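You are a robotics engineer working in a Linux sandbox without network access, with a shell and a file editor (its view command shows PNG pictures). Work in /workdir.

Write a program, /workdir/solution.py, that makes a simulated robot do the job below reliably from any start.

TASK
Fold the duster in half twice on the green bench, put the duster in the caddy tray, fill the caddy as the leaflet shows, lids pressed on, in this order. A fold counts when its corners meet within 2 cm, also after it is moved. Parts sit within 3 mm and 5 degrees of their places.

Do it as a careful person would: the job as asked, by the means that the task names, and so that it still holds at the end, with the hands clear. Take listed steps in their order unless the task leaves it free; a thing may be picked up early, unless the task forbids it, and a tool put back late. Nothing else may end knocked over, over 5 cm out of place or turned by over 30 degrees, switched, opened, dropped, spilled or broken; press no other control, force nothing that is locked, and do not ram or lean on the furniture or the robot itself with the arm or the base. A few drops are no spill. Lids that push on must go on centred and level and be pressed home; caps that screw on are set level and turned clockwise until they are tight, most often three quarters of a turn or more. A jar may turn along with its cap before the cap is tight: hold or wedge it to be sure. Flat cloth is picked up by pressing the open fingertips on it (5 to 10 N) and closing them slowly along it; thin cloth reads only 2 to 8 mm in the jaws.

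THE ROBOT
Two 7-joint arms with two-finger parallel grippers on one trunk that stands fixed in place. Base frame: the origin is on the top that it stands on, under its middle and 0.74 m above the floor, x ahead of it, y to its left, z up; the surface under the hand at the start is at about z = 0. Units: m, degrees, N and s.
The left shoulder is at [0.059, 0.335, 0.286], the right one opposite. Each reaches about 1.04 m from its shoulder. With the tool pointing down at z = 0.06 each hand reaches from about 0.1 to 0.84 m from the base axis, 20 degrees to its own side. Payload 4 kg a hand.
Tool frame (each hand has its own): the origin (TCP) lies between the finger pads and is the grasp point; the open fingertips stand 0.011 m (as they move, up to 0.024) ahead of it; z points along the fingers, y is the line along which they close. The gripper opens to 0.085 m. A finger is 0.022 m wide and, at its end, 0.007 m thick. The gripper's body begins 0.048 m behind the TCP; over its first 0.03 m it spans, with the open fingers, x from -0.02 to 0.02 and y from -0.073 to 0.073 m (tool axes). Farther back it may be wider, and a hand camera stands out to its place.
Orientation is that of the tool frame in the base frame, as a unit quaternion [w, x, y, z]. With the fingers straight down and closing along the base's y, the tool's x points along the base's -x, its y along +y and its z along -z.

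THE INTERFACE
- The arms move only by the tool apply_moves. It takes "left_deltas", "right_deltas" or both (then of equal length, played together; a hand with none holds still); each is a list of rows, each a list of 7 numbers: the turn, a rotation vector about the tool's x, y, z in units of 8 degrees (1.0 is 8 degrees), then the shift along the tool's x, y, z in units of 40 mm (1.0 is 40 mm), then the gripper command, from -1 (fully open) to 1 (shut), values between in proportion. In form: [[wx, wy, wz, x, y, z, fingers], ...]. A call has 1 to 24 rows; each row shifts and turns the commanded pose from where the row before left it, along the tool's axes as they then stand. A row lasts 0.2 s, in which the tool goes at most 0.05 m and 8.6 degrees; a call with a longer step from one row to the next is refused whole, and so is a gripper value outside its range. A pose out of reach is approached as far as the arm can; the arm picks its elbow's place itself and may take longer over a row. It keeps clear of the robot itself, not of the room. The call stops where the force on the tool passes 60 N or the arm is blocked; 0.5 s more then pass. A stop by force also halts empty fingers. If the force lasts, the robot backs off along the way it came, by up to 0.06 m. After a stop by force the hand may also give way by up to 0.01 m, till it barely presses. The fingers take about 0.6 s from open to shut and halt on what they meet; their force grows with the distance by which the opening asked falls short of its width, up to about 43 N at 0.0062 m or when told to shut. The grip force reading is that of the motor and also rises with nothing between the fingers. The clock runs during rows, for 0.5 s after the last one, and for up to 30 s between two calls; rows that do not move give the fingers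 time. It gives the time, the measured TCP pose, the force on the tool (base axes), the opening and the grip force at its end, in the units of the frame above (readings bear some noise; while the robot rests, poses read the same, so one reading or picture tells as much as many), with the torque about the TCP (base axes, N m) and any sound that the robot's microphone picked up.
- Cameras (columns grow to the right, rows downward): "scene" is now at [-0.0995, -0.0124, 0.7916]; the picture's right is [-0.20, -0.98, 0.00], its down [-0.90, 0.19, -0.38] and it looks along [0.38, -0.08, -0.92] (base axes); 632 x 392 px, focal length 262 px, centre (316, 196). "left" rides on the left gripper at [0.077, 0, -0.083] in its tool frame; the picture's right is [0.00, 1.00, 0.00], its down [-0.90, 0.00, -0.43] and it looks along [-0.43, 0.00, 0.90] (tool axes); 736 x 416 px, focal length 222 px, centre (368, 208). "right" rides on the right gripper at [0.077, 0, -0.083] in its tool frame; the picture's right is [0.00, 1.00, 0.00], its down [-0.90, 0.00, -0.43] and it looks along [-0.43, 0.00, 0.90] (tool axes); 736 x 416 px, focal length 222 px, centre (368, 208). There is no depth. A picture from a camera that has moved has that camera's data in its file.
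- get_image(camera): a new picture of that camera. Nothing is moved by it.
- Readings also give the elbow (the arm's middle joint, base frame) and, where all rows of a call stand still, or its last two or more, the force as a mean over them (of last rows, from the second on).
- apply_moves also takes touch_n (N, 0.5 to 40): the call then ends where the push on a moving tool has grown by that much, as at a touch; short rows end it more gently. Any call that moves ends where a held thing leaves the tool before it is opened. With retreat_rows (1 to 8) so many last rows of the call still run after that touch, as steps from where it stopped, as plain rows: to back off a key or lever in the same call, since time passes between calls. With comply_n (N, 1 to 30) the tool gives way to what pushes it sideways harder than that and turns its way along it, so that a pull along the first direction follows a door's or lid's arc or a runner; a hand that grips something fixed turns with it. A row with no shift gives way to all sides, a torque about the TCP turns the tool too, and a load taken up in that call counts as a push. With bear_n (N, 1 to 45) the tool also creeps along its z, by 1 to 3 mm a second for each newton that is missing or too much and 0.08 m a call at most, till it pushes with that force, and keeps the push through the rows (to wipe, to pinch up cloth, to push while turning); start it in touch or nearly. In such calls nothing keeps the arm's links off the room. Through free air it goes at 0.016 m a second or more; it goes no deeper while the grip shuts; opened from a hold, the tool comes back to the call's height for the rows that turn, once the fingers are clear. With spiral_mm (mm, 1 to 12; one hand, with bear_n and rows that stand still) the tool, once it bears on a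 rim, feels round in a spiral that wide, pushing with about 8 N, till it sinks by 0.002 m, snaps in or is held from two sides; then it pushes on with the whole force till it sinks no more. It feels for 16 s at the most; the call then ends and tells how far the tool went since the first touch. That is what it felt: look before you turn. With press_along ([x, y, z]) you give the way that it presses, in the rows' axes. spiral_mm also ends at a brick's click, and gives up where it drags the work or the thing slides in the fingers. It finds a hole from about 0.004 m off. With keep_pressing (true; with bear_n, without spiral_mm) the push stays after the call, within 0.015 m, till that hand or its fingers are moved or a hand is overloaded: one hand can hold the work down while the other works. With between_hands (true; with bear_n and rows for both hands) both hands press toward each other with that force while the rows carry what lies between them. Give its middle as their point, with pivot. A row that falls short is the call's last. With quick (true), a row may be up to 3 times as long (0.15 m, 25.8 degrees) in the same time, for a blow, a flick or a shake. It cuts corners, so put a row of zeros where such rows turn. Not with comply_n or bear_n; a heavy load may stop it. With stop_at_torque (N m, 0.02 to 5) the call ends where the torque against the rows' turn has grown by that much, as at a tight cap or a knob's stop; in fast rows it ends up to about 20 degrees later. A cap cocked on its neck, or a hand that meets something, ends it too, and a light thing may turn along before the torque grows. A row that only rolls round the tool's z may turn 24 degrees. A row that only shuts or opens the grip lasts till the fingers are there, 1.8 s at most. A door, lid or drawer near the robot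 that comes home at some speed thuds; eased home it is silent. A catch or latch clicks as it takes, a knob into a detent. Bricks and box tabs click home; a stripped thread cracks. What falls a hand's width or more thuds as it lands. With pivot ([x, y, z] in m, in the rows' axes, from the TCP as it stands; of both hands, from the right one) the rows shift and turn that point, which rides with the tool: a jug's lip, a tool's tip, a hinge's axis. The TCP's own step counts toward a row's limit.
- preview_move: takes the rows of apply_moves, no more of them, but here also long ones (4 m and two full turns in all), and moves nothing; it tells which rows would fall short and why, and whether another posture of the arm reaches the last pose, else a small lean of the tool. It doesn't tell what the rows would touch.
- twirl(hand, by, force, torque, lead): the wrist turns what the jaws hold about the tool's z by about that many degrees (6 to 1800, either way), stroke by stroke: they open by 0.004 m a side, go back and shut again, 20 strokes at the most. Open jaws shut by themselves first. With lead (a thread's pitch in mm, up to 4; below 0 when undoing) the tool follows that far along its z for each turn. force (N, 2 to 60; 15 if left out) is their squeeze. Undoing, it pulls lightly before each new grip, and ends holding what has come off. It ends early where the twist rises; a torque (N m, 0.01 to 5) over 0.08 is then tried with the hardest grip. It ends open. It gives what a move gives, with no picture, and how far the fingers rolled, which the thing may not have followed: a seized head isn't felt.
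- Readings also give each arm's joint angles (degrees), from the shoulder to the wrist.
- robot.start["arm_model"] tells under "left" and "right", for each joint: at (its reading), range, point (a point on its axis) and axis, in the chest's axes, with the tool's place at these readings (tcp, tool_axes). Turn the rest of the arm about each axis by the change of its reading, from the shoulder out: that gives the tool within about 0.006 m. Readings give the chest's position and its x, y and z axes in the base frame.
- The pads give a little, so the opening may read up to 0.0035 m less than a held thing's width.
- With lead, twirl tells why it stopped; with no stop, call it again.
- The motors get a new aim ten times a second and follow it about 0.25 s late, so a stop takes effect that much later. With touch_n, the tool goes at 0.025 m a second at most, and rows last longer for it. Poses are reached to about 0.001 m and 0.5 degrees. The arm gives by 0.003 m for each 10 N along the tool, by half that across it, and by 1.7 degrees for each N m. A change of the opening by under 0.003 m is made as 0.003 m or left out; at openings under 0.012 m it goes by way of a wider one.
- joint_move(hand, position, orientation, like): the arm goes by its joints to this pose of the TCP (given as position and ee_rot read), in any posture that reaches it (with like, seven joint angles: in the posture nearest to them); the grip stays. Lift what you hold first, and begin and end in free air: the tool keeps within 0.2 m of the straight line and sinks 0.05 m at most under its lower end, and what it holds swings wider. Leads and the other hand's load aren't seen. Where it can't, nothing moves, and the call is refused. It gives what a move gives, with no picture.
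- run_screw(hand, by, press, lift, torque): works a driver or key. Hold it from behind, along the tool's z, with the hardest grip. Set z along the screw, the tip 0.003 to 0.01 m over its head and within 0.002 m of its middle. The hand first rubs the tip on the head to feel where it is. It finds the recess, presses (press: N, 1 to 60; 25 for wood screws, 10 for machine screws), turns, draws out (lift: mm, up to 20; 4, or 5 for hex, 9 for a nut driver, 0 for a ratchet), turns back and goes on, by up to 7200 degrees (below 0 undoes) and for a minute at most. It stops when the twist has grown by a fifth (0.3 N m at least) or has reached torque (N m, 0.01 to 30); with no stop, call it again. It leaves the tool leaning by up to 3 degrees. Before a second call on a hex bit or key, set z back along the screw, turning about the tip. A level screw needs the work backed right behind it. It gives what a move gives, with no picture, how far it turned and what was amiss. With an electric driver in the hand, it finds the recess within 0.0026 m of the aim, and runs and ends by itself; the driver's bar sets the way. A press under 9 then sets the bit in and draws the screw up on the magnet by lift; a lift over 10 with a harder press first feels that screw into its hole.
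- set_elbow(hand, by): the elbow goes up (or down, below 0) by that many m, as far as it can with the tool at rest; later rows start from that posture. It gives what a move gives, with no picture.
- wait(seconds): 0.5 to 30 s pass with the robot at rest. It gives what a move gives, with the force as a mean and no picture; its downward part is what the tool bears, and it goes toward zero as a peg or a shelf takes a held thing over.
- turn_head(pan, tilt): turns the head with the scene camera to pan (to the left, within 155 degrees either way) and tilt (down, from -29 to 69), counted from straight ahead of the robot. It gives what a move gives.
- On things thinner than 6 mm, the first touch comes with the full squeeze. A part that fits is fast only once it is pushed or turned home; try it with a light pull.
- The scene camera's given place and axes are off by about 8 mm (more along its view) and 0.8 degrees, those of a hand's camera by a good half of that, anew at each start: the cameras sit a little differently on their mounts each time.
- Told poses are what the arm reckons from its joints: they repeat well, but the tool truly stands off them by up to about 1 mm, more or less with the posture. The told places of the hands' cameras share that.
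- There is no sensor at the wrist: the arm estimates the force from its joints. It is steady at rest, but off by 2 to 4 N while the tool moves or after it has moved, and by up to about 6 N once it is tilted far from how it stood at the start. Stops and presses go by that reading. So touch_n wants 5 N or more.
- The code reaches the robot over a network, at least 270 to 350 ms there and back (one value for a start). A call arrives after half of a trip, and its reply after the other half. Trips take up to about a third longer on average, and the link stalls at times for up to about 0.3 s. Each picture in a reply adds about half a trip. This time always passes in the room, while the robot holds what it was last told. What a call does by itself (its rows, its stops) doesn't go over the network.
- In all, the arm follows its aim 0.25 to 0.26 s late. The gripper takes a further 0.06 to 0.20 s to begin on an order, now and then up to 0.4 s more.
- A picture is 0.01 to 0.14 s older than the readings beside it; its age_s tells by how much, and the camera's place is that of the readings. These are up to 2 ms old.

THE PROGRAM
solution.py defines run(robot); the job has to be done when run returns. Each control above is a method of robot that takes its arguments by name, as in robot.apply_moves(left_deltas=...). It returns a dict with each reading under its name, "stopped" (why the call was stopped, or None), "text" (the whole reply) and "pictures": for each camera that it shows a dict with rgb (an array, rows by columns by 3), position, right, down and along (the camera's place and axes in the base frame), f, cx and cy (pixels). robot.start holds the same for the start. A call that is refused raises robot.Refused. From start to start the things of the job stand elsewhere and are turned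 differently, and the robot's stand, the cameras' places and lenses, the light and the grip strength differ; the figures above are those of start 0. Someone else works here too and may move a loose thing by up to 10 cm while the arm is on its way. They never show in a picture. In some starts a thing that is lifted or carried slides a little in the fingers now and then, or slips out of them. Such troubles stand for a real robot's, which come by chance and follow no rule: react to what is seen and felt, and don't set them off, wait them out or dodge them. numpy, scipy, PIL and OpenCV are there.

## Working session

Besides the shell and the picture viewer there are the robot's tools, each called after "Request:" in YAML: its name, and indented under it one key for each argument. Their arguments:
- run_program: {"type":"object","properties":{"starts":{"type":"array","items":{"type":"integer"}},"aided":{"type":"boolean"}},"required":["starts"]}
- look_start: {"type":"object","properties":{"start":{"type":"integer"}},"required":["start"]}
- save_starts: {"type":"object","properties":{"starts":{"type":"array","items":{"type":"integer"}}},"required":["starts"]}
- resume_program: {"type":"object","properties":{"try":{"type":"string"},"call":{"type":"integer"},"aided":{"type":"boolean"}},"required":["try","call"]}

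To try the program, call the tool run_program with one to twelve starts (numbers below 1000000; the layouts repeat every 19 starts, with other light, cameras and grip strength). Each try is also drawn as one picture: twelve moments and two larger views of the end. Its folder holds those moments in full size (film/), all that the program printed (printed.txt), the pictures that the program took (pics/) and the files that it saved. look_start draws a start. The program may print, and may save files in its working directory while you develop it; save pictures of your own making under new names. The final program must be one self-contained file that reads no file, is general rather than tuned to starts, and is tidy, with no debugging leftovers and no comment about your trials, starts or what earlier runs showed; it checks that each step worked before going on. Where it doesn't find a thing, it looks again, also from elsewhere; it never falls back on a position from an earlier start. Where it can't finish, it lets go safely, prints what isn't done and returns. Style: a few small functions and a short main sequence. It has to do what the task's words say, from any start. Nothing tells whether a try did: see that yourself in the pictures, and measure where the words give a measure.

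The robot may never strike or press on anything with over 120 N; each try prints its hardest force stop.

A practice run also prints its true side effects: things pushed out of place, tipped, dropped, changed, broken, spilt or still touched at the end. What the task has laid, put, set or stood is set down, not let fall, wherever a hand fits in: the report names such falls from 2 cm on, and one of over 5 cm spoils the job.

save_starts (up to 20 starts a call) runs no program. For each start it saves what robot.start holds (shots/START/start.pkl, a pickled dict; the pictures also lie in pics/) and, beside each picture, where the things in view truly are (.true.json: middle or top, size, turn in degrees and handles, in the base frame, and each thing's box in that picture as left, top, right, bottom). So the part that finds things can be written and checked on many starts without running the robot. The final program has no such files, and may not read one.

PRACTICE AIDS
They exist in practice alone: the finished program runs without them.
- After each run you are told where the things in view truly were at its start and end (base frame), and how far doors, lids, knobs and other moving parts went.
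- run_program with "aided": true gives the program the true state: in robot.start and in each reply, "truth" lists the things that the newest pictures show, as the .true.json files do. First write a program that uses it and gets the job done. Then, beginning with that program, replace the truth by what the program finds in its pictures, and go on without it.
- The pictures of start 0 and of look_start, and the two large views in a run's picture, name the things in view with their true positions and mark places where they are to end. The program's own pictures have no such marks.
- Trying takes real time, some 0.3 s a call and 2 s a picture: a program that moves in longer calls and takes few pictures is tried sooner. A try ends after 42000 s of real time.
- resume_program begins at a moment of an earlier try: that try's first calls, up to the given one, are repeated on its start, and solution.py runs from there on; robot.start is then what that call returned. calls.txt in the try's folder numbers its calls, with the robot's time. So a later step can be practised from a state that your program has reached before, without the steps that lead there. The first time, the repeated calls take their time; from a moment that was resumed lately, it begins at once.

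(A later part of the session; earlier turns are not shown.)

Request:
run_program:
  starts: [285,286,287,288,289,290,291,292,293,297,301,303]
  aided: true

```text
start 285: the program ran to its end; ended at 298 s after 137 calls; force stops 0; side effects: none; picture: runs/037_start285/film.png
truly, at the start (base frame, m): duster middle [0.365, 0.42, 0.017], its own corners [[0.29, 0.346, 0.012], [0.268, 0.432, 0.014], [0.429, 0.43, 0.001], [0.409, 0.327, 0.001]], 25% lying open; green bench top [0.375, -0.085, 0.0], turned 90.0 degrees; caddy tray top [0.415, -0.028, 0.018], turned 90.0 degrees; small oil bottle middle [0.147, -0.386, 0.015], turned -90.0 degrees; small cleaner bottle middle [0.268, -0.431, 0.015], turned 180.0 degrees; small cream bottle middle [0.278, -0.203, 0.053], turned 119.0 degrees; polish tin middle [0.195, 0.052, 0.022], turned -177.0 degrees; polish tin middle [0.272, -0.048, 0.026], turned 83.0 degrees; shine brush middle [0.187, -0.301, 0.023], turned 127.0 degrees; polish knob middle [0.357, -0.448, 0.014], turned -37.0 degrees; polish lid middle [0.466, -0.357, 0.017], turned 21.0 degrees; polish lid middle [0.201, -0.122, 0.016], turned -10.0 degrees; care caddy middle [0.415, -0.107, 0.026], turned -90.0 degrees; caddy board middle [0.365, -0.155, 0.006], turned -90.0 degrees; caddy leaflet middle [0.664, -0.065, 0.133], turned -94.0 degrees
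truly, at the end (base frame, m): duster middle [0.411, -0.022, 0.021], its own corners [[0.346, 0.053, 0.024], [0.349, 0.054, 0.019], [0.341, 0.052, 0.019], [0.341, 0.05, 0.022]], 27% lying open; green bench top [0.375, -0.085, 0.0], turned 90.0 degrees; caddy tray top [0.415, -0.028, 0.018], turned 90.0 degrees; small oil bottle middle [0.147, -0.386, 0.015], turned -90.0 degrees; small cleaner bottle middle [0.268, -0.431, 0.015], turned 180.0 degrees; small cream bottle middle [0.278, -0.203, 0.053], turned 119.0 degrees; polish tin middle [0.195, 0.052, 0.022], turned -177.0 degrees; polish tin middle [0.272, -0.048, 0.026], turned 83.0 degrees; shine brush middle [0.187, -0.301, 0.023], turned 127.0 degrees; polish knob middle [0.357, -0.448, 0.014], turned -37.0 degrees; polish lid middle [0.466, -0.357, 0.017], turned 21.0 degrees; polish lid middle [0.201, -0.122, 0.016], turned -10.0 degrees; care caddy middle [0.415, -0.107, 0.026], turned -90.0 degrees; caddy board middle [0.365, -0.155, 0.006], turned -90.0 degrees; caddy leaflet middle [0.664, -0.065, 0.133], turned -94.0 degrees
truly, parts that move: brown mailer right inner wall turns from 90 (shut) to 0 (open) degrees: 0 at the start, 0 to 0 on the way, 0 at the end; brown mailer right lid wing turns from 90 (shut) to 0 (open) degrees: 0 at the start, 0 to 0 on the way, 0 at the end; brown mailer right wall top turns from 90 (shut) to 0 (open) degrees: 0 at the start, 0 to 0 on the way, 0 at the end
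The duster lies folded in the tray and the caddy is filled.

start 286: the program ran to its end; ended at 501 s after 244 calls; force stops 0; side effects: none; picture: runs/037_start286/film.png
truly, at the start (base frame, m): duster middle [0.391, 0.361, 0.022], its own corners [[0.322, 0.299, 0.005], [0.308, 0.387, 0.001], [0.439, 0.337, 0.025], [0.438, 0.268, 0.001]], 20% lying open; green bench top [0.325, -0.135, 0.0], turned 90.0 degrees; caddy tray top [0.365, -0.078, 0.018], turned 90.0 degrees; small oil bottle middle [0.414, -0.489, 0.015], turned 2.0 degrees; small cleaner bottle middle [0.264, -0.383, 0.053], turned -104.0 degrees; small cream bottle middle [0.31, -0.395, 0.053], turned -90.0 degrees; polish tin middle [0.184, 0.043, 0.021], turned -31.0 degrees; polish tin middle [0.175, -0.051, 0.026], turned -46.0 degrees; shine brush middle [0.185, -0.407, 0.028], turned -102.0 degrees; polish knob middle [0.26, -0.432, 0.035], turned 76.0 degrees; polish lid middle [0.192, -0.315, 0.017], turned -172.0 degrees; polish lid middle [0.178, -0.169, 0.017], turned -65.0 degrees; caddy leaflet middle [0.593, -0.259, 0.133], turned -90.0 degrees; care caddy middle [0.365, -0.157, 0.026], turned -90.0 degrees; caddy board middle [0.315, -0.205, 0.006], turned -90.0 degrees
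truly, at the end (base frame, m): duster middle [0.366, -0.068, 0.022], its own corners [[0.303, 0.008, 0.024], [0.313, 0.013, 0.019], [0.304, 0.009, 0.02], [0.3, 0.006, 0.023]], 27% lying open; green bench top [0.325, -0.135, 0.0], turned 90.0 degrees; caddy tray top [0.365, -0.078, 0.018], turned 90.0 degrees; small oil bottle middle [0.414, -0.489, 0.015], turned 2.0 degrees; small cleaner bottle middle [0.264, -0.383, 0.053], turned -104.0 degrees; small cream bottle middle [0.31, -0.395, 0.053], turned -90.0 degrees; polish tin middle [0.184, 0.043, 0.021], turned -31.0 degrees; polish tin middle [0.175, -0.051, 0.026], turned -46.0 degrees; shine brush middle [0.185, -0.407, 0.028], turned -102.0 degrees; polish knob middle [0.26, -0.432, 0.035], turned 76.0 degrees; polish lid middle [0.192, -0.315, 0.017], turned -172.0 degrees; polish lid middle [0.178, -0.169, 0.017], turned -65.0 degrees; care caddy middle [0.365, -0.157, 0.026], turned -90.0 degrees; caddy board middle [0.315, -0.205, 0.006], turned -90.0 degrees; caddy leaflet middle [0.593, -0.259, 0.133], turned -90.0 degrees
truly, parts that move: brown mailer right inner wall turns from 90 (shut) to 0 (open) degrees: 0 at the start, 0 to 0 on the way, 0 at the end; brown mailer right outer wall turns from 90 (shut) to 0 (open) degrees: -0 at the start, -0 to -0 on the way, -0 at the end; brown mailer right lid wing turns from 90 (shut) to 0 (open) degrees: 0 at the start, 0 to 0 on the way, 0 at the end; brown mailer right wall top turns from 90 (shut) to 0 (open) degrees: 0 at the start, 0 to 0 on the way, 0 at the end
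The duster lies folded in the tray and the caddy is filled.

start 287: the program ran to its end; ended at 294 s after 138 calls; force stops 0; side effects: none; picture: runs/037_start287/film.png
truly, at the start (base frame, m): duster middle [0.385, 0.302, 0.017], its own corners [[0.294, 0.245, 0.001], [0.292, 0.323, 0.018], [0.478, 0.327, 0.001], [0.451, 0.223, 0.001]], 25% lying open; green bench top [0.375, -0.185, 0.0], turned 90.0 degrees; caddy tray top [0.415, -0.128, 0.018], turned 90.0 degrees; small oil bottle middle [0.335, -0.545, 0.015], turned -1.0 degrees; small cleaner bottle middle [0.305, -0.423, 0.053], turned 77.0 degrees; small cream bottle middle [0.383, -0.432, 0.053], turned -52.0 degrees; polish tin middle [0.213, -0.021, 0.026], turned -176.0 degrees; polish tin middle [0.192, -0.11, 0.021], turned 115.0 degrees; shine brush middle [0.234, -0.507, 0.023], turned 149.0 degrees; polish knob middle [0.413, -0.547, 0.014], turned -157.0 degrees; polish lid middle [0.26, -0.311, 0.017], turned -22.0 degrees; polish lid middle [0.225, -0.192, 0.017], turned -94.0 degrees; care caddy middle [0.415, -0.207, 0.026], turned -90.0 degrees; caddy leaflet middle [0.648, -0.245, 0.133], turned -89.0 degrees; caddy board middle [0.365, -0.255, 0.006], turned -90.0 degrees
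truly, at the end (base frame, m): duster middle [0.41, -0.12, 0.021], its own corners [[0.342, -0.048, 0.024], [0.346, -0.047, 0.019], [0.341, -0.046, 0.021], [0.34, -0.049, 0.022]], 26% lying open; green bench top [0.375, -0.185, 0.0], turned 90.0 degrees; caddy tray top [0.415, -0.128, 0.018], turned 90.0 degrees; small oil bottle middle [0.335, -0.545, 0.015], turned -1.0 degrees; small cleaner bottle middle [0.305, -0.423, 0.053], turned 77.0 degrees; small cream bottle middle [0.383, -0.432, 0.053], turned -52.0 degrees; polish tin middle [0.213, -0.021, 0.026], turned -176.0 degrees; polish tin middle [0.192, -0.11, 0.021], turned 115.0 degrees; shine brush middle [0.234, -0.507, 0.023], turned 149.0 degrees; polish knob middle [0.413, -0.547, 0.014], turned -157.0 degrees; polish lid middle [0.26, -0.311, 0.017], turned -22.0 degrees; polish lid middle [0.225, -0.192, 0.017], turned -94.0 degrees; care caddy middle [0.415, -0.207, 0.026], turned -90.0 degrees; caddy board middle [0.365, -0.255, 0.006], turned -90.0 degrees; caddy leaflet middle [0.648, -0.245, 0.133], turned -89.0 degrees
truly, parts that move: brown mailer right inner wall turns from 90 (shut) to 0 (open) degrees: 0 at the start, 0 to 0 on the way, 0 at the end; brown mailer right front ear turns from 90 (shut) to 0 (open) degrees: -0 at the start, -0 to -0 on the way, -0 at the end; brown mailer right wall top turns from 90 (shut) to 0 (open) degrees: 0 at the start, 0 to 0 on the way, 0 at the end
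The duster lies folded in the tray and the caddy is filled.

start 288: the program ran to its end; ended at 474 s after 213 calls; force stops 0; side effects: none; picture: runs/037_start288/film.png
truly, at the start (base frame, m): duster middle [0.337, 0.361, 0.019], its own corners [[0.265, 0.293, 0.001], [0.25, 0.381, 0.011], [0.421, 0.375, 0.001], [0.403, 0.288, 0.001]], 23% lying open; green bench top [0.325, -0.135, 0.0], turned 90.0 degrees; caddy tray top [0.365, -0.078, 0.018], turned 90.0 degrees; small oil bottle middle [0.47, -0.489, 0.015], turned 2.0 degrees; small cleaner bottle middle [0.212, -0.481, 0.015], turned 0.0 degrees; small cream bottle middle [0.443, -0.368, 0.053], turned 72.0 degrees; polish tin middle [0.2, -0.01, 0.026], turned -90.0 degrees; polish tin middle [0.171, -0.096, 0.026], turned 12.0 degrees; shine brush middle [0.178, -0.351, 0.028], turned -77.0 degrees; polish knob middle [0.381, -0.396, 0.035], turned -117.0 degrees; polish lid middle [0.2, -0.267, 0.017], turned 90.0 degrees; polish lid middle [0.166, -0.17, 0.017], turned 173.0 degrees; caddy leaflet middle [0.616, -0.127, 0.133], turned -89.0 degrees; care caddy middle [0.365, -0.157, 0.026], turned -90.0 degrees; caddy board middle [0.315, -0.205, 0.006], turned -90.0 degrees
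truly, at the end (base frame, m): duster middle [0.368, -0.065, 0.022], its own corners [[0.306, 0.01, 0.031], [0.32, 0.016, 0.027], [0.3, 0.01, 0.019], [0.303, 0.002, 0.03]], 27% lying open; green bench top [0.325, -0.135, 0.0], turned 90.0 degrees; caddy tray top [0.365, -0.078, 0.018], turned 90.0 degrees; small oil bottle middle [0.47, -0.489, 0.015], turned 2.0 degrees; small cleaner bottle middle [0.212, -0.481, 0.015], turned 0.0 degrees; small cream bottle middle [0.443, -0.368, 0.053], turned 72.0 degrees; polish tin middle [0.2, -0.01, 0.026], turned -90.0 degrees; polish tin middle [0.171, -0.096, 0.026], turned 12.0 degrees; shine brush middle [0.178, -0.351, 0.028], turned -77.0 degrees; polish knob middle [0.381, -0.396, 0.035], turned -117.0 degrees; polish lid middle [0.2, -0.267, 0.017], turned 90.0 degrees; polish lid middle [0.166, -0.17, 0.017], turned 173.0 degrees; care caddy middle [0.365, -0.157, 0.026], turned -90.0 degrees; caddy board middle [0.315, -0.205, 0.006], turned -90.0 degrees; caddy leaflet middle [0.616, -0.127, 0.133], turned -89.0 degrees
truly, parts that move: brown mailer right lid wing turns from 90 (shut) to 0 (open) degrees: 0 at the start, 0 to 0 on the way, 0 at the end; brown mailer right inner wall turns from 90 (shut) to 0 (open) degrees: 0 at the start, 0 to 0 on the way, 0 at the end; brown mailer right outer wall turns from 90 (shut) to 0 (open) degrees: -0 at the start, -0 to -0 on the way, -0 at the end; brown mailer right front ear turns from 90 (shut) to 0 (open) degrees: -0 at the start, -0 to -0 on the way, -0 at the end; brown mailer right wall top turns from 90 (shut) to 0 (open) degrees: 0 at the start, 0 to 0 on the way, 0 at the end
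The duster lies folded in the tray and the caddy is filled.

start 289: the program ran to its end; ended at 382 s after 181 calls; force stops 0; side effects: none; picture: runs/037_start289/film.png
truly, at the start (base frame, m): duster middle [0.388, 0.344, 0.018], its own corners [[0.303, 0.277, 0.014], [0.295, 0.354, 0.008], [0.446, 0.356, 0.001], [0.433, 0.251, 0.001]], 21% lying open; green bench top [0.375, -0.135, 0.0], turned 90.0 degrees; caddy tray top [0.415, -0.078, 0.018], turned 90.0 degrees; small oil bottle middle [0.364, -0.49, 0.015], turned 2.0 degrees; small cleaner bottle middle [0.482, -0.374, 0.053], turned 83.0 degrees; small cream bottle middle [0.434, -0.481, 0.015], turned -1.0 degrees; polish tin middle [0.222, 0.009, 0.026], turned -70.0 degrees; polish tin middle [0.329, -0.39, 0.026], turned -174.0 degrees; shine brush middle [0.206, -0.412, 0.028], turned 162.0 degrees; polish knob middle [0.495, -0.502, 0.014], turned 0.0 degrees; polish lid middle [0.21, -0.311, 0.017], turned 163.0 degrees; polish lid middle [0.25, -0.181, 0.017], turned 90.0 degrees; caddy leaflet middle [0.661, -0.147, 0.133], turned -88.0 degrees; care caddy middle [0.415, -0.157, 0.026], turned -90.0 degrees; caddy board middle [0.365, -0.205, 0.006], turned -90.0 degrees
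truly, at the end (base frame, m): duster middle [0.41, -0.076, 0.021], its own corners [[0.338, -0.009, 0.024], [0.346, -0.001, 0.019], [0.335, -0.008, 0.02], [0.335, -0.01, 0.022]], 27% lying open; green bench top [0.375, -0.135, 0.0], turned 90.0 degrees; caddy tray top [0.415, -0.078, 0.018], turned 90.0 degrees; small oil bottle middle [0.364, -0.49, 0.015], turned 2.0 degrees; small cleaner bottle middle [0.482, -0.374, 0.053], turned 83.0 degrees; small cream bottle middle [0.434, -0.481, 0.015], turned -1.0 degrees; polish tin middle [0.222, 0.009, 0.026], turned -70.0 degrees; polish tin middle [0.329, -0.39, 0.026], turned -174.0 degrees; shine brush middle [0.206, -0.412, 0.028], turned 162.0 degrees; polish knob middle [0.495, -0.502, 0.014], turned 0.0 degrees; polish lid middle [0.21, -0.311, 0.017], turned 163.0 degrees; polish lid middle [0.25, -0.181, 0.017], turned 90.0 degrees; care caddy middle [0.415, -0.157, 0.026], turned -90.0 degrees; caddy board middle [0.365, -0.205, 0.006], turned -90.0 degrees; caddy leaflet middle [0.661, -0.147, 0.133], turned -88.0 degrees
truly, parts that move: brown mailer right back ear turns from 90 (shut) to 0 (open) degrees: 0 at the start, 0 to 0 on the way, 0 at the end; brown mailer right outer wall turns from 90 (shut) to 0 (open) degrees: -0 at the start, -0 to -0 on the way, -0 at the end; brown mailer right inner wall turns from 90 (shut) to 0 (open) degrees: 0 at the start, 0 to 0 on the way, 0 at the end; brown mailer right wall top turns from 90 (shut) to 0 (open) degrees: 0 at the start, 0 to 0 on the way, 0 at the end
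The duster lies folded in the tray and the caddy is filled.

start 290: the program ran to its end; ended at 540 s after 249 calls; force stops 0; side effects: none; picture: runs/037_start290/film.png
truly, at the start (base frame, m): duster middle [0.403, 0.285, 0.016], its own corners [[0.307, 0.26, 0.001], [0.335, 0.347, 0.01], [0.473, 0.258, 0.001], [0.415, 0.185, 0.001]], 25% lying open; green bench top [0.375, -0.185, 0.0], turned 90.0 degrees; caddy tray top [0.415, -0.128, 0.018], turned 90.0 degrees; small oil bottle middle [0.269, -0.388, 0.053], turned 101.0 degrees; small cleaner bottle middle [0.571, -0.509, 0.015], turned -112.0 degrees; small cream bottle middle [0.47, -0.549, 0.015], turned -179.0 degrees; polish tin middle [0.208, -0.05, 0.026], turned -23.0 degrees; polish tin middle [0.192, -0.128, 0.021], turned -96.0 degrees; shine brush middle [0.194, -0.45, 0.025], turned 162.0 degrees; polish knob middle [0.315, -0.553, 0.014], turned -170.0 degrees; polish lid middle [0.228, -0.31, 0.017], turned 36.0 degrees; polish lid middle [0.25, -0.231, 0.017], turned 90.0 degrees; care caddy middle [0.415, -0.207, 0.026], turned -90.0 degrees; caddy board middle [0.365, -0.255, 0.006], turned -90.0 degrees; caddy leaflet middle [0.666, -0.244, 0.133], turned -91.0 degrees
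truly, at the end (base frame, m): duster middle [0.453, 0.222, 0.012], its own corners [[0.394, 0.288, 0.001], [0.365, 0.139, 0.001], [0.515, 0.211, 0.001], [0.537, 0.233, 0.007]], 46% lying open; green bench top [0.375, -0.185, 0.0], turned 90.0 degrees; caddy tray top [0.415, -0.128, 0.018], turned 90.0 degrees; small oil bottle middle [0.269, -0.388, 0.053], turned 101.0 degrees; small cleaner bottle middle [0.571, -0.509, 0.015], turned -112.0 degrees; small cream bottle middle [0.47, -0.549, 0.015], turned -179.0 degrees; polish tin middle [0.208, -0.05, 0.026], turned -23.0 degrees; polish tin middle [0.192, -0.128, 0.021], turned -96.0 degrees; shine brush middle [0.194, -0.45, 0.025], turned 162.0 degrees; polish knob middle [0.315, -0.553, 0.014], turned -170.0 degrees; polish lid middle [0.228, -0.31, 0.017], turned 36.0 degrees; polish lid middle [0.25, -0.231, 0.017], turned 90.0 degrees; care caddy middle [0.415, -0.207, 0.026], turned -90.0 degrees; caddy board middle [0.365, -0.255, 0.006], turned -90.0 degrees; caddy leaflet middle [0.666, -0.244, 0.133], turned -91.0 degrees; leather coin purse middle [0.405, 0.496, 0.008], turned -4.0 degrees
truly, parts that move: brown mailer right inner wall turns from 90 (shut) to 0 (open) degrees: 0 at the start, 0 to 0 on the way, 0 at the end; brown mailer right lid wing turns from 90 (shut) to 0 (open) degrees: 0 at the start, 0 to 0 on the way, 0 at the end; brown mailer right wall top turns from 90 (shut) to 0 (open) degrees: 0 at the start, 0 to 0 on the way, 0 at the end

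start 291: the program did not end by itself; ended at 31 s after 16 calls; force stops 0; side effects: none; picture: runs/037_start291/film.png
truly, at the start (base frame, m): duster middle [0.351, 0.312, 0.018], its own corners [[0.27, 0.253, 0.003], [0.262, 0.338, 0.017], [0.457, 0.339, 0.001], [0.426, 0.237, 0.001]], 25% lying open; green bench top [0.375, -0.185, 0.0], turned 90.0 degrees; caddy tray top [0.415, -0.128, 0.018], turned 90.0 degrees; small oil bottle middle [0.218, -0.531, 0.015], turned 0.0 degrees; small cleaner bottle middle [0.213, -0.439, 0.053], turned -131.0 degrees; small cream bottle middle [0.378, -0.417, 0.053], turned -77.0 degrees; polish tin middle [0.216, -0.031, 0.026], turned -171.0 degrees; polish tin middle [0.275, -0.105, 0.026], turned -167.0 degrees; shine brush middle [0.443, -0.52, 0.014], turned 6.0 degrees; polish knob middle [0.312, -0.48, 0.035], turned 154.0 degrees; polish lid middle [0.24, -0.338, 0.017], turned 67.0 degrees; polish lid middle [0.2, -0.24, 0.015], turned 103.0 degrees; care caddy middle [0.415, -0.207, 0.026], turned -90.0 degrees; caddy board middle [0.365, -0.255, 0.006], turned -90.0 degrees; caddy leaflet middle [0.652, -0.183, 0.133], turned -89.0 degrees
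truly, at the end (base frame, m): duster middle [0.351, 0.312, 0.018], its own corners [[0.27, 0.253, 0.003], [0.262, 0.338, 0.017], [0.457, 0.339, 0.001], [0.426, 0.237, 0.001]], 25% lying open; green bench top [0.375, -0.185, 0.0], turned 90.0 degrees; caddy tray top [0.415, -0.128, 0.018], turned 90.0 degrees; small oil bottle middle [0.218, -0.531, 0.015], turned 0.0 degrees; small cleaner bottle middle [0.213, -0.439, 0.053], turned -131.0 degrees; small cream bottle middle [0.378, -0.417, 0.053], turned -77.0 degrees; polish tin middle [0.216, -0.031, 0.026], turned -171.0 degrees; polish tin middle [0.275, -0.105, 0.026], turned -167.0 degrees; shine brush middle [0.443, -0.52, 0.014], turned 6.0 degrees; polish knob middle [0.312, -0.48, 0.035], turned 154.0 degrees; polish lid middle [0.24, -0.338, 0.017], turned 67.0 degrees; polish lid middle [0.2, -0.24, 0.015], turned 103.0 degrees; caddy board middle [0.365, -0.255, 0.006], turned -90.0 degrees; care caddy middle [0.415, -0.207, 0.026], turned -90.0 degrees; leather coin purse middle [0.405, 0.496, 0.008], turned -4.0 degrees; balm tin middle [0.275, 0.496, 0.008], turned -85.0 degrees

start 292: the program ran to its end; ended at 331 s after 154 calls; force stops 0; side effects: none; picture: runs/037_start292/film.png
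truly, at the start (base frame, m): duster middle [0.412, 0.358, 0.016], its own corners [[0.336, 0.303, 0.001], [0.322, 0.392, 0.011], [0.486, 0.348, 0.001], [0.445, 0.264, 0.001]], 25% lying open; green bench top [0.375, -0.085, 0.0], turned 90.0 degrees; caddy tray top [0.415, -0.028, 0.018], turned 90.0 degrees; small oil bottle middle [0.386, -0.407, 0.041], turned -50.0 degrees; small cleaner bottle middle [0.522, -0.345, 0.053], turned -94.0 degrees; small cream bottle middle [0.327, -0.431, 0.015], turned 0.0 degrees; polish tin middle [0.231, 0.093, 0.021], turned -31.0 degrees; polish tin middle [0.213, -0.015, 0.026], turned -40.0 degrees; shine brush middle [0.209, -0.311, 0.028], turned 47.0 degrees; polish knob middle [0.218, -0.386, 0.035], turned -31.0 degrees; polish lid middle [0.25, -0.217, 0.017], turned 90.0 degrees; polish lid middle [0.25, -0.131, 0.017], turned 90.0 degrees; care caddy middle [0.415, -0.107, 0.026], turned -90.0 degrees; caddy board middle [0.365, -0.155, 0.006], turned -90.0 degrees; caddy leaflet middle [0.648, -0.083, 0.133], turned -92.0 degrees
truly, at the end (base frame, m): duster middle [0.415, -0.02, 0.021], its own corners [[0.351, 0.055, 0.024], [0.357, 0.058, 0.019], [0.348, 0.056, 0.019], [0.348, 0.053, 0.022]], 27% lying open; green bench top [0.375, -0.085, 0.0], turned 90.0 degrees; caddy tray top [0.415, -0.028, 0.018], turned 90.0 degrees; small oil bottle middle [0.386, -0.407, 0.041], turned -50.0 degrees; small cleaner bottle middle [0.522, -0.345, 0.053], turned -94.0 degrees; small cream bottle middle [0.327, -0.431, 0.015], turned 0.0 degrees; polish tin middle [0.231, 0.093, 0.021], turned -31.0 degrees; polish tin middle [0.213, -0.015, 0.026], turned -40.0 degrees; shine brush middle [0.209, -0.311,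 0.028], turned 47.0 degrees; polish knob middle [0.218, -0.386, 0.035], turned -31.0 degrees; polish lid middle [0.25, -0.217, 0.017], turned 90.0 degrees; polish lid middle [0.25, -0.131, 0.017], turned 90.0 degrees; care caddy middle [0.415, -0.107, 0.026], turned -90.0 degrees; caddy board middle [0.365, -0.155, 0.006], turned -90.0 degrees; caddy leaflet middle [0.648, -0.083, 0.133], turned -92.0 degrees
truly, parts that move: brown mailer right outer wall turns from 90 (shut) to 0 (open) degrees: -0 at the start, -0 to -0 on the way, -0 at the end; brown mailer right front ear turns from 90 (shut) to 0 (open) degrees: -0 at the start, -0 to -0 on the way, -0 at the end; brown mailer right inner wall turns from 90 (shut) to 0 (open) degrees: 0 at the start, 0 to 0 on the way, 0 at the end; brown mailer right wall top turns from 90 (shut) to 0 (open) degrees: 0 at the start, 0 to 0 on the way, 0 at the end
The duster lies folded in the tray and the caddy is filled.

start 293: the program ran to its end; ended at 306 s after 137 calls; force stops 0; side effects: none; picture: runs/037_start293/film.png
truly, at the start (base frame, m): duster middle [0.329, 0.331, 0.017], its own corners [[0.239, 0.271, 0.006], [0.24, 0.351, 0.009], [0.41, 0.35, 0.001], [0.349, 0.234, 0.001]], 25% lying open; green bench top [0.375, -0.185, 0.0], turned 90.0 degrees; caddy tray top [0.415, -0.128, 0.018], turned 90.0 degrees; small oil bottle middle [0.452, -0.418, 0.053], turned -179.0 degrees; small cleaner bottle middle [0.504, -0.44, 0.053], turned -78.0 degrees; small cream bottle middle [0.315, -0.532, 0.015], turned -176.0 degrees; polish tin middle [0.256, -0.041, 0.026], turned -117.0 degrees; polish tin middle [0.25, -0.145, 0.026], turned -90.0 degrees; shine brush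 middle [0.165, -0.433, 0.014], turned 77.0 degrees; polish knob middle [0.373, -0.43, 0.035], turned 89.0 degrees; polish lid middle [0.221, -0.317, 0.017], turned -162.0 degrees; polish lid middle [0.214, -0.237, 0.017], turned 175.0 degrees; caddy leaflet middle [0.675, -0.188, 0.133], turned -90.0 degrees; care caddy middle [0.415, -0.207, 0.026], turned -90.0 degrees; caddy board middle [0.365, -0.255, 0.006], turned -90.0 degrees
truly, at the end (base frame, m): duster middle [0.416, -0.121, 0.021], its own corners [[0.35, -0.047, 0.024], [0.356, -0.045, 0.019], [0.348, -0.046, 0.019], [0.348, -0.048, 0.022]], 26% lying open; green bench top [0.375, -0.185, 0.0], turned 90.0 degrees; caddy tray top [0.415, -0.128, 0.018], turned 90.0 degrees; small oil bottle middle [0.452, -0.418, 0.053], turned -179.0 degrees; small cleaner bottle middle [0.504, -0.44, 0.053], turned -78.0 degrees; small cream bottle middle [0.315, -0.532, 0.015], turned -176.0 degrees; polish tin middle [0.256, -0.041, 0.026], turned -117.0 degrees; polish tin middle [0.25, -0.145, 0.026], turned -90.0 degrees; shine brush middle [0.165, -0.433, 0.014], turned 77.0 degrees; polish knob middle [0.373, -0.43, 0.035], turned 89.0 degrees; polish lid middle [0.221, -0.317, 0.017], turned -162.0 degrees; polish lid middle [0.214, -0.237, 0.017], turned 175.0 degrees; care caddy middle [0.415, -0.207, 0.026], turned -90.0 degrees; caddy board middle [0.365, -0.255, 0.006], turned -90.0 degrees; caddy leaflet middle [0.675, -0.188, 0.133], turned -90.0 degrees
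truly, parts that move: brown mailer right inner wall turns from 90 (shut) to 0 (open) degrees: 0 at the start, 0 to 0 on the way, 0 at the end; brown mailer right lid wing turns from 90 (shut) to 0 (open) degrees: 0 at the start, 0 to 0 on the way, 0 at the end; brown mailer right wall top turns from 90 (shut) to 0 (open) degrees: 0 at the start, 0 to 0 on the way, 0 at the end
The duster lies folded in the tray and the caddy is filled.

start 297: the program did not end by itself; ended at 28 s after 16 calls; force stops 0; side effects: none; picture: runs/037_start297/film.png
truly, at the start (base frame, m): duster middle [0.399, 0.289, 0.018], its own corners [[0.331, 0.219, 0.01], [0.308, 0.315, 0.005], [0.453, 0.268, 0.025], [0.455, 0.212, 0.001]], 21% lying open; green bench top [0.375, -0.185, 0.0], turned 90.0 degrees; caddy tray top [0.415, -0.128, 0.018], turned 90.0 degrees; small oil bottle middle [0.221, -0.546, 0.015], turned 180.0 degrees; small cleaner bottle middle [0.499, -0.549, 0.015], turned -180.0 degrees; small cream bottle middle [0.346, -0.538, 0.015], turned 178.0 degrees; polish tin middle [0.25, -0.06, 0.026], turned -90.0 degrees; polish tin middle [0.25, -0.145, 0.026], turned -90.0 degrees; shine brush middle [0.237, -0.427, 0.028], turned -90.0 degrees; polish knob middle [0.409, -0.53, 0.014], turned 5.0 degrees; polish lid middle [0.218, -0.314, 0.017], turned 170.0 degrees; polish lid middle [0.219, -0.219, 0.017], turned 100.0 degrees; care caddy middle [0.415, -0.207, 0.026], turned -90.0 degrees; caddy board middle [0.365, -0.255, 0.006], turned -90.0 degrees; caddy leaflet middle [0.649, -0.196, 0.133], turned -88.0 degrees
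truly, at the end (base frame, m): duster middle [0.399, 0.289, 0.018], its own corners [[0.331, 0.219, 0.01], [0.308, 0.315, 0.005], [0.453, 0.268, 0.025], [0.455, 0.212, 0.001]], 21% lying open; green bench top [0.375, -0.185, 0.0], turned 90.0 degrees; caddy tray top [0.415, -0.128, 0.018], turned 90.0 degrees; small oil bottle middle [0.221, -0.546, 0.015], turned 180.0 degrees; small cleaner bottle middle [0.499, -0.549, 0.015], turned -180.0 degrees; small cream bottle middle [0.346, -0.538, 0.015], turned 178.0 degrees; polish tin middle [0.25, -0.06, 0.026], turned -90.0 degrees; polish tin middle [0.25, -0.145, 0.026], turned -90.0 degrees; shine brush middle [0.237, -0.427, 0.028], turned -90.0 degrees; polish knob middle [0.409, -0.53, 0.014], turned 5.0 degrees; polish lid middle [0.218, -0.314, 0.017], turned 170.0 degrees; polish lid middle [0.219, -0.219, 0.017], turned 100.0 degrees; caddy board middle [0.365, -0.255, 0.006], turned -90.0 degrees; care caddy middle [0.415, -0.207, 0.026], turned -90.0 degrees; leather coin purse middle [0.405, 0.496, 0.008], turned -4.0 degrees; balm tin middle [0.275, 0.496, 0.008], turned -85.0 degrees

start 301: the program ran to its end; ended at 509 s after 244 calls; force stops 0; side effects: none; picture: runs/037_start301/film.png
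truly, at the start (base frame, m): duster middle [0.372, 0.397, 0.021], its own corners [[0.32, 0.367, 0.001], [0.292, 0.436, 0.003], [0.402, 0.367, 0.029], [0.413, 0.305, 0.001]], 20% lying open; green bench top [0.375, -0.085, 0.0], turned 90.0 degrees; caddy tray top [0.415, -0.028, 0.018], turned 90.0 degrees; small oil bottle middle [0.309, -0.325, 0.053], turned 101.0 degrees; small cleaner bottle middle [0.486, -0.442, 0.015], turned -179.0 degrees; small cream bottle middle [0.36, -0.345, 0.053], turned -90.0 degrees; polish tin middle [0.196, 0.053, 0.023], turned 125.0 degrees; polish tin middle [0.25, -0.045, 0.026], turned -90.0 degrees; shine brush middle [0.206, -0.399, 0.025], turned 26.0 degrees; polish knob middle [0.363, -0.439, 0.014], turned -10.0 degrees; polish lid middle [0.25, -0.217, 0.017], turned 90.0 degrees; polish lid middle [0.226, -0.139, 0.017], turned -116.0 degrees; care caddy middle [0.415, -0.107, 0.026], turned -90.0 degrees; caddy leaflet middle [0.663, -0.096, 0.133], turned -87.0 degrees; caddy board middle [0.365, -0.155, 0.006], turned -90.0 degrees
truly, at the end (base frame, m): duster middle [0.402, -0.04, 0.023], its own corners [[0.324, 0.009, 0.043], [0.333, 0.031, 0.022], [0.324, 0.014, 0.04], [0.324, 0.008, 0.041]], 27% lying open; green bench top [0.375, -0.085, 0.0], turned 90.0 degrees; caddy tray top [0.415, -0.028, 0.018], turned 90.0 degrees; small oil bottle middle [0.309, -0.325, 0.053], turned 101.0 degrees; small cleaner bottle middle [0.486, -0.442, 0.015], turned -179.0 degrees; small cream bottle middle [0.36, -0.345, 0.053], turned -90.0 degrees; polish tin middle [0.196, 0.053, 0.023], turned 125.0 degrees; polish tin middle [0.25, -0.045, 0.026], turned -90.0 degrees; shine brush middle [0.206, -0.399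, 0.025], turned 26.0 degrees; polish knob middle [0.363, -0.439, 0.014], turned -10.0 degrees; polish lid middle [0.25, -0.217, 0.017], turned 90.0 degrees; polish lid middle [0.226, -0.139, 0.017], turned -116.0 degrees; care caddy middle [0.415, -0.107, 0.026], turned -90.0 degrees; caddy board middle [0.365, -0.155, 0.006], turned -90.0 degrees; caddy leaflet middle [0.663, -0.096, 0.133], turned -87.0 degrees
truly, parts that move: brown mailer right inner wall turns from 90 (shut) to 0 (open) degrees: 0 at the start, 0 to 0 on the way, 0 at the end; brown mailer right wall top turns from 90 (shut) to 0 (open) degrees: 0 at the start, 0 to 0 on the way, 0 at the end; brown mailer right lid wing turns from 90 (shut) to 0 (open) degrees: 0 at the start, 0 to 0 on the way, 0 at the end

start 303: the program ran to its end; ended at 524 s after 254 calls; force stops 0; side effects: none; picture: runs/037_start303/film.png
truly, at the start (base frame, m): duster middle [0.341, 0.354, 0.02], its own corners [[0.29, 0.325, 0.001], [0.259, 0.388, 0.008], [0.353, 0.327, 0.05], [0.395, 0.26, 0.001]], 20% lying open; green bench top [0.375, -0.135, 0.0], turned 90.0 degrees; caddy tray top [0.415, -0.078, 0.018], turned 90.0 degrees; small oil bottle middle [0.391, -0.481, 0.015], turned 0.0 degrees; small cleaner bottle middle [0.509, -0.429, 0.053], turned -2.0 degrees; small cream bottle middle [0.413, -0.37, 0.053], turned 23.0 degrees; polish tin middle [0.219, -0.016, 0.026], turned 172.0 degrees; polish tin middle [0.211, -0.095, 0.026], turned 57.0 degrees; shine brush middle [0.2, -0.347, 0.027], turned -177.0 degrees; polish knob middle [0.297, -0.395, 0.035], turned -90.0 degrees; polish lid middle [0.25, -0.267, 0.017], turned 90.0 degrees; polish lid middle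 [0.207, -0.188, 0.017], turned 166.0 degrees; care caddy middle [0.415, -0.157, 0.026], turned -90.0 degrees; caddy board middle [0.365, -0.205, 0.006], turned -90.0 degrees; caddy leaflet middle [0.671, -0.203, 0.133], turned -87.0 degrees
truly, at the end (base frame, m): duster middle [0.342, 0.165, 0.004], its own corners [[0.272, 0.238, 0.005], [0.29, 0.239, 0.002], [0.271, 0.235, 0.001], [0.271, 0.237, 0.003]], 26% lying open; green bench top [0.375, -0.135, 0.0], turned 90.0 degrees; caddy tray top [0.415, -0.078, 0.018], turned 90.0 degrees; small oil bottle middle [0.391, -0.481, 0.015], turned 0.0 degrees; small cleaner bottle middle [0.509, -0.429, 0.053], turned -2.0 degrees; small cream bottle middle [0.413, -0.37, 0.053], turned 23.0 degrees; polish tin middle [0.219, -0.016, 0.026], turned 172.0 degrees; polish tin middle [0.211, -0.095, 0.026], turned 57.0 degrees; shine brush middle [0.2, -0.347, 0.027], turned -177.0 degrees; polish knob middle [0.297, -0.395, 0.035], turned -90.0 degrees; polish lid middle [0.25, -0.267, 0.017], turned 90.0 degrees; polish lid middle [0.207, -0.188, 0.017], turned 166.0 degrees; care caddy middle [0.415, -0.157, 0.026], turned -90.0 degrees; caddy board middle [0.365, -0.205, 0.006], turned -90.0 degrees; caddy leaflet middle [0.671, -0.203, 0.133], turned -87.0 degrees
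truly, parts that move: brown mailer right inner wall turns from 90 (shut) to 0 (open) degrees: 0 at the start, 0 to 0 on the way, 0 at the end; brown mailer right outer wall turns from 90 (shut) to 0 (open) degrees: -0 at the start, -0 to -0 on the way, -0 at the end; brown mailer right lid wing turns from 90 (shut) to 0 (open) degrees: 0 at the start, 0 to 0 on the way, 0 at the end; brown mailer right wall top turns from 90 (shut) to 0 (open) degrees: 0 at the start, 0 to 0 on the way, 0 at the end
```

```bash
cd /workdir; for s in 291 297; do ls -la runs/037_start$s | head -12; cat runs/037_start$s/log.txt; cat runs/037_start$s/printed.txt; tail -4 runs/037_start$s/calls.txt | cut -c1-200; done; free -m; nproc; cat /tmp/replay.txt; tail -1 /tmp/plan2.txt; python3 dev/seq.py 037
```

```text
total 1412
drwxr-xr-x   4 agent agent    4096 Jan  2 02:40 .
drwxr-xr-x 260 agent agent   12288 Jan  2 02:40 ..
-rw-r--r--   1 agent agent   67490 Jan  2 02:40 calls.pkl
-rw-r--r--   1 agent agent     323 Jan  1  1970 calls.txt
drwxr-xr-x   2 agent agent    4096 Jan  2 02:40 film
-rw-r--r--   1 agent agent 1235281 Jan  1  1970 film.png
-rw-r--r--   1 agent agent     107 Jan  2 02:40 log.txt
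drwxr-xr-x   2 agent agent    4096 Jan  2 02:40 pics
-rw-r--r--   1 agent agent       0 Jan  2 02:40 printed.txt
-rw-r--r--   1 agent agent  106354 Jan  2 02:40 solution.py
[   42]   calibrate right [-8.8, -6.4, 2.2, -2.0, -0.9, 5.7, 1.1, 2.9, -0.8] [0.86, 0.84, 0.87, 0.86, 0.9]
13 23.4 s get_image
14 27.8 s apply_moves
15 28.1 s get_image
16 31.1 s apply_moves
total 1344
drwxr-xr-x   4 agent agent    4096 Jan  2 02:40 .
drwxr-xr-x 260 agent agent   12288 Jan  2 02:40 ..
-rw-r--r--   1 agent agent   67496 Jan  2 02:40 calls.pkl
-rw-r--r--   1 agent agent     322 Jan  1  1970 calls.txt
drwxr-xr-x   2 agent agent    4096 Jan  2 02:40 film
-rw-r--r--   1 agent agent 1163564 Jan  1  1970 film.png
-rw-r--r--   1 agent agent     108 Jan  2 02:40 log.txt
drwxr-xr-x   2 agent agent    4096 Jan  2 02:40 pics
-rw-r--r--   1 agent agent       0 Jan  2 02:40 printed.txt
-rw-r--r--   1 agent agent  106354 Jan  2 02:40 solution.py
[   34]   calibrate right [-4.7, -2.8, -0.9, -3.0, 2.6, -1.2, 0.6, 7.4, 2.9] [0.86, 0.84, 0.88, 0.82, 0.82]
13 21.1 s get_image
14 25.2 s apply_moves
15 25.6 s get_image
16 28.1 s apply_moves
               total        used        free      shared  buff/cache   available
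Mem:            3984         359        3579          13         276        3624
Swap:              0           0           0
2
/workdir/runs/036_start279 42
/workdir/runs/036_start275 63
/workdir/runs/036_start280 42
/workdir/runs/036_start278 19
/workdir/runs/036_start282 45
/workdir/runs/029_start54 53
/workdir/runs/029_start45 33
18 total 123 oil 3s 90>0 p30>60 t8; oil 2s 0>0 p0>0 t12; brush 2s 18>0 p27>45 t13
285 32:.25 d 46:.59 d 61:.99hhhh F14 85:L2g[4,3] 118:L4g13 137:L4g9
286 34:.2 d 49:.48 d 64:.71 d 79:.8 d 94:.84h-hh d 109:.87hhh d 124:.86hhh d 139:.87hhh S-[24,24] 163:.88hhhh F0 190:L2g[4,7] 223:L4g19 244:L4g15
287 32:.25 d 47:.58 d 62:.97hhhh F0 86:L2g[6,7] 119:L4g13 138:L4g7
288 35:.23 d 50:.54 d 66:.81h-hh d 81:.96hhh d 96:.94hhh d 111:.97hhhh F14 142:L2g[4,18] regripl 192:L4g25 213:L4g22
289 30:.21 d 45:.55 d 60:.94hhh d 75:.97hhh d 90:.98hhh d 105:.99hhhh F8 129:L2g[2,3] 162:L4g16 181:L4g15
290 32:.25 d 52:.55 d 67:.95hh-h d 82:.93hh-h F0 107:L2g[42,7] regripl 156:g77 d 171:g77 d 186:g77 H[48] 202:.3 d 217:.31 d 233:.29 H[60] 249:.46
291 
292 33:.25 d 48:.53 d 63:.84hh-hh d 78:.99hhhh F8 102:L2g[5,5] 135:L4g12 154:L4g11
293 31:.25 d 46:.57 d 61:.98hhhh F8 85:L2g[7,5] 118:L4g14 137:L4g9
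297 
301 32:.2 d 47:.4 d 63:.51 d 78:.78 d 93:.94hh- d 108:.94hhh- d 127:.95h-h- d 142:.96hhh- nh s20-[24,27] 168:.88hhh- F8 192:L2g[11,5] 225:L4g24 244:g32
303 33:.2 d 48:.41 d 63:.46 d 78:.51 d 93:.51 d 108:.5 d 123:.52 d 138:.52 s19-[39,23] 165:.82hhh- S+[23,23] 189:.79 F14 213:L2g[12,3] regripl 254:L4g19
```

```bash
cd /workdir && python3 dev/views.py 037 5 0.52 286:34,49,64,79,94,109,124,139 288:50,66,81,96,111 289:60,75,90,105 290:52,67,82 292:48,63,78 293:46,61
```

```text
(no output)
```

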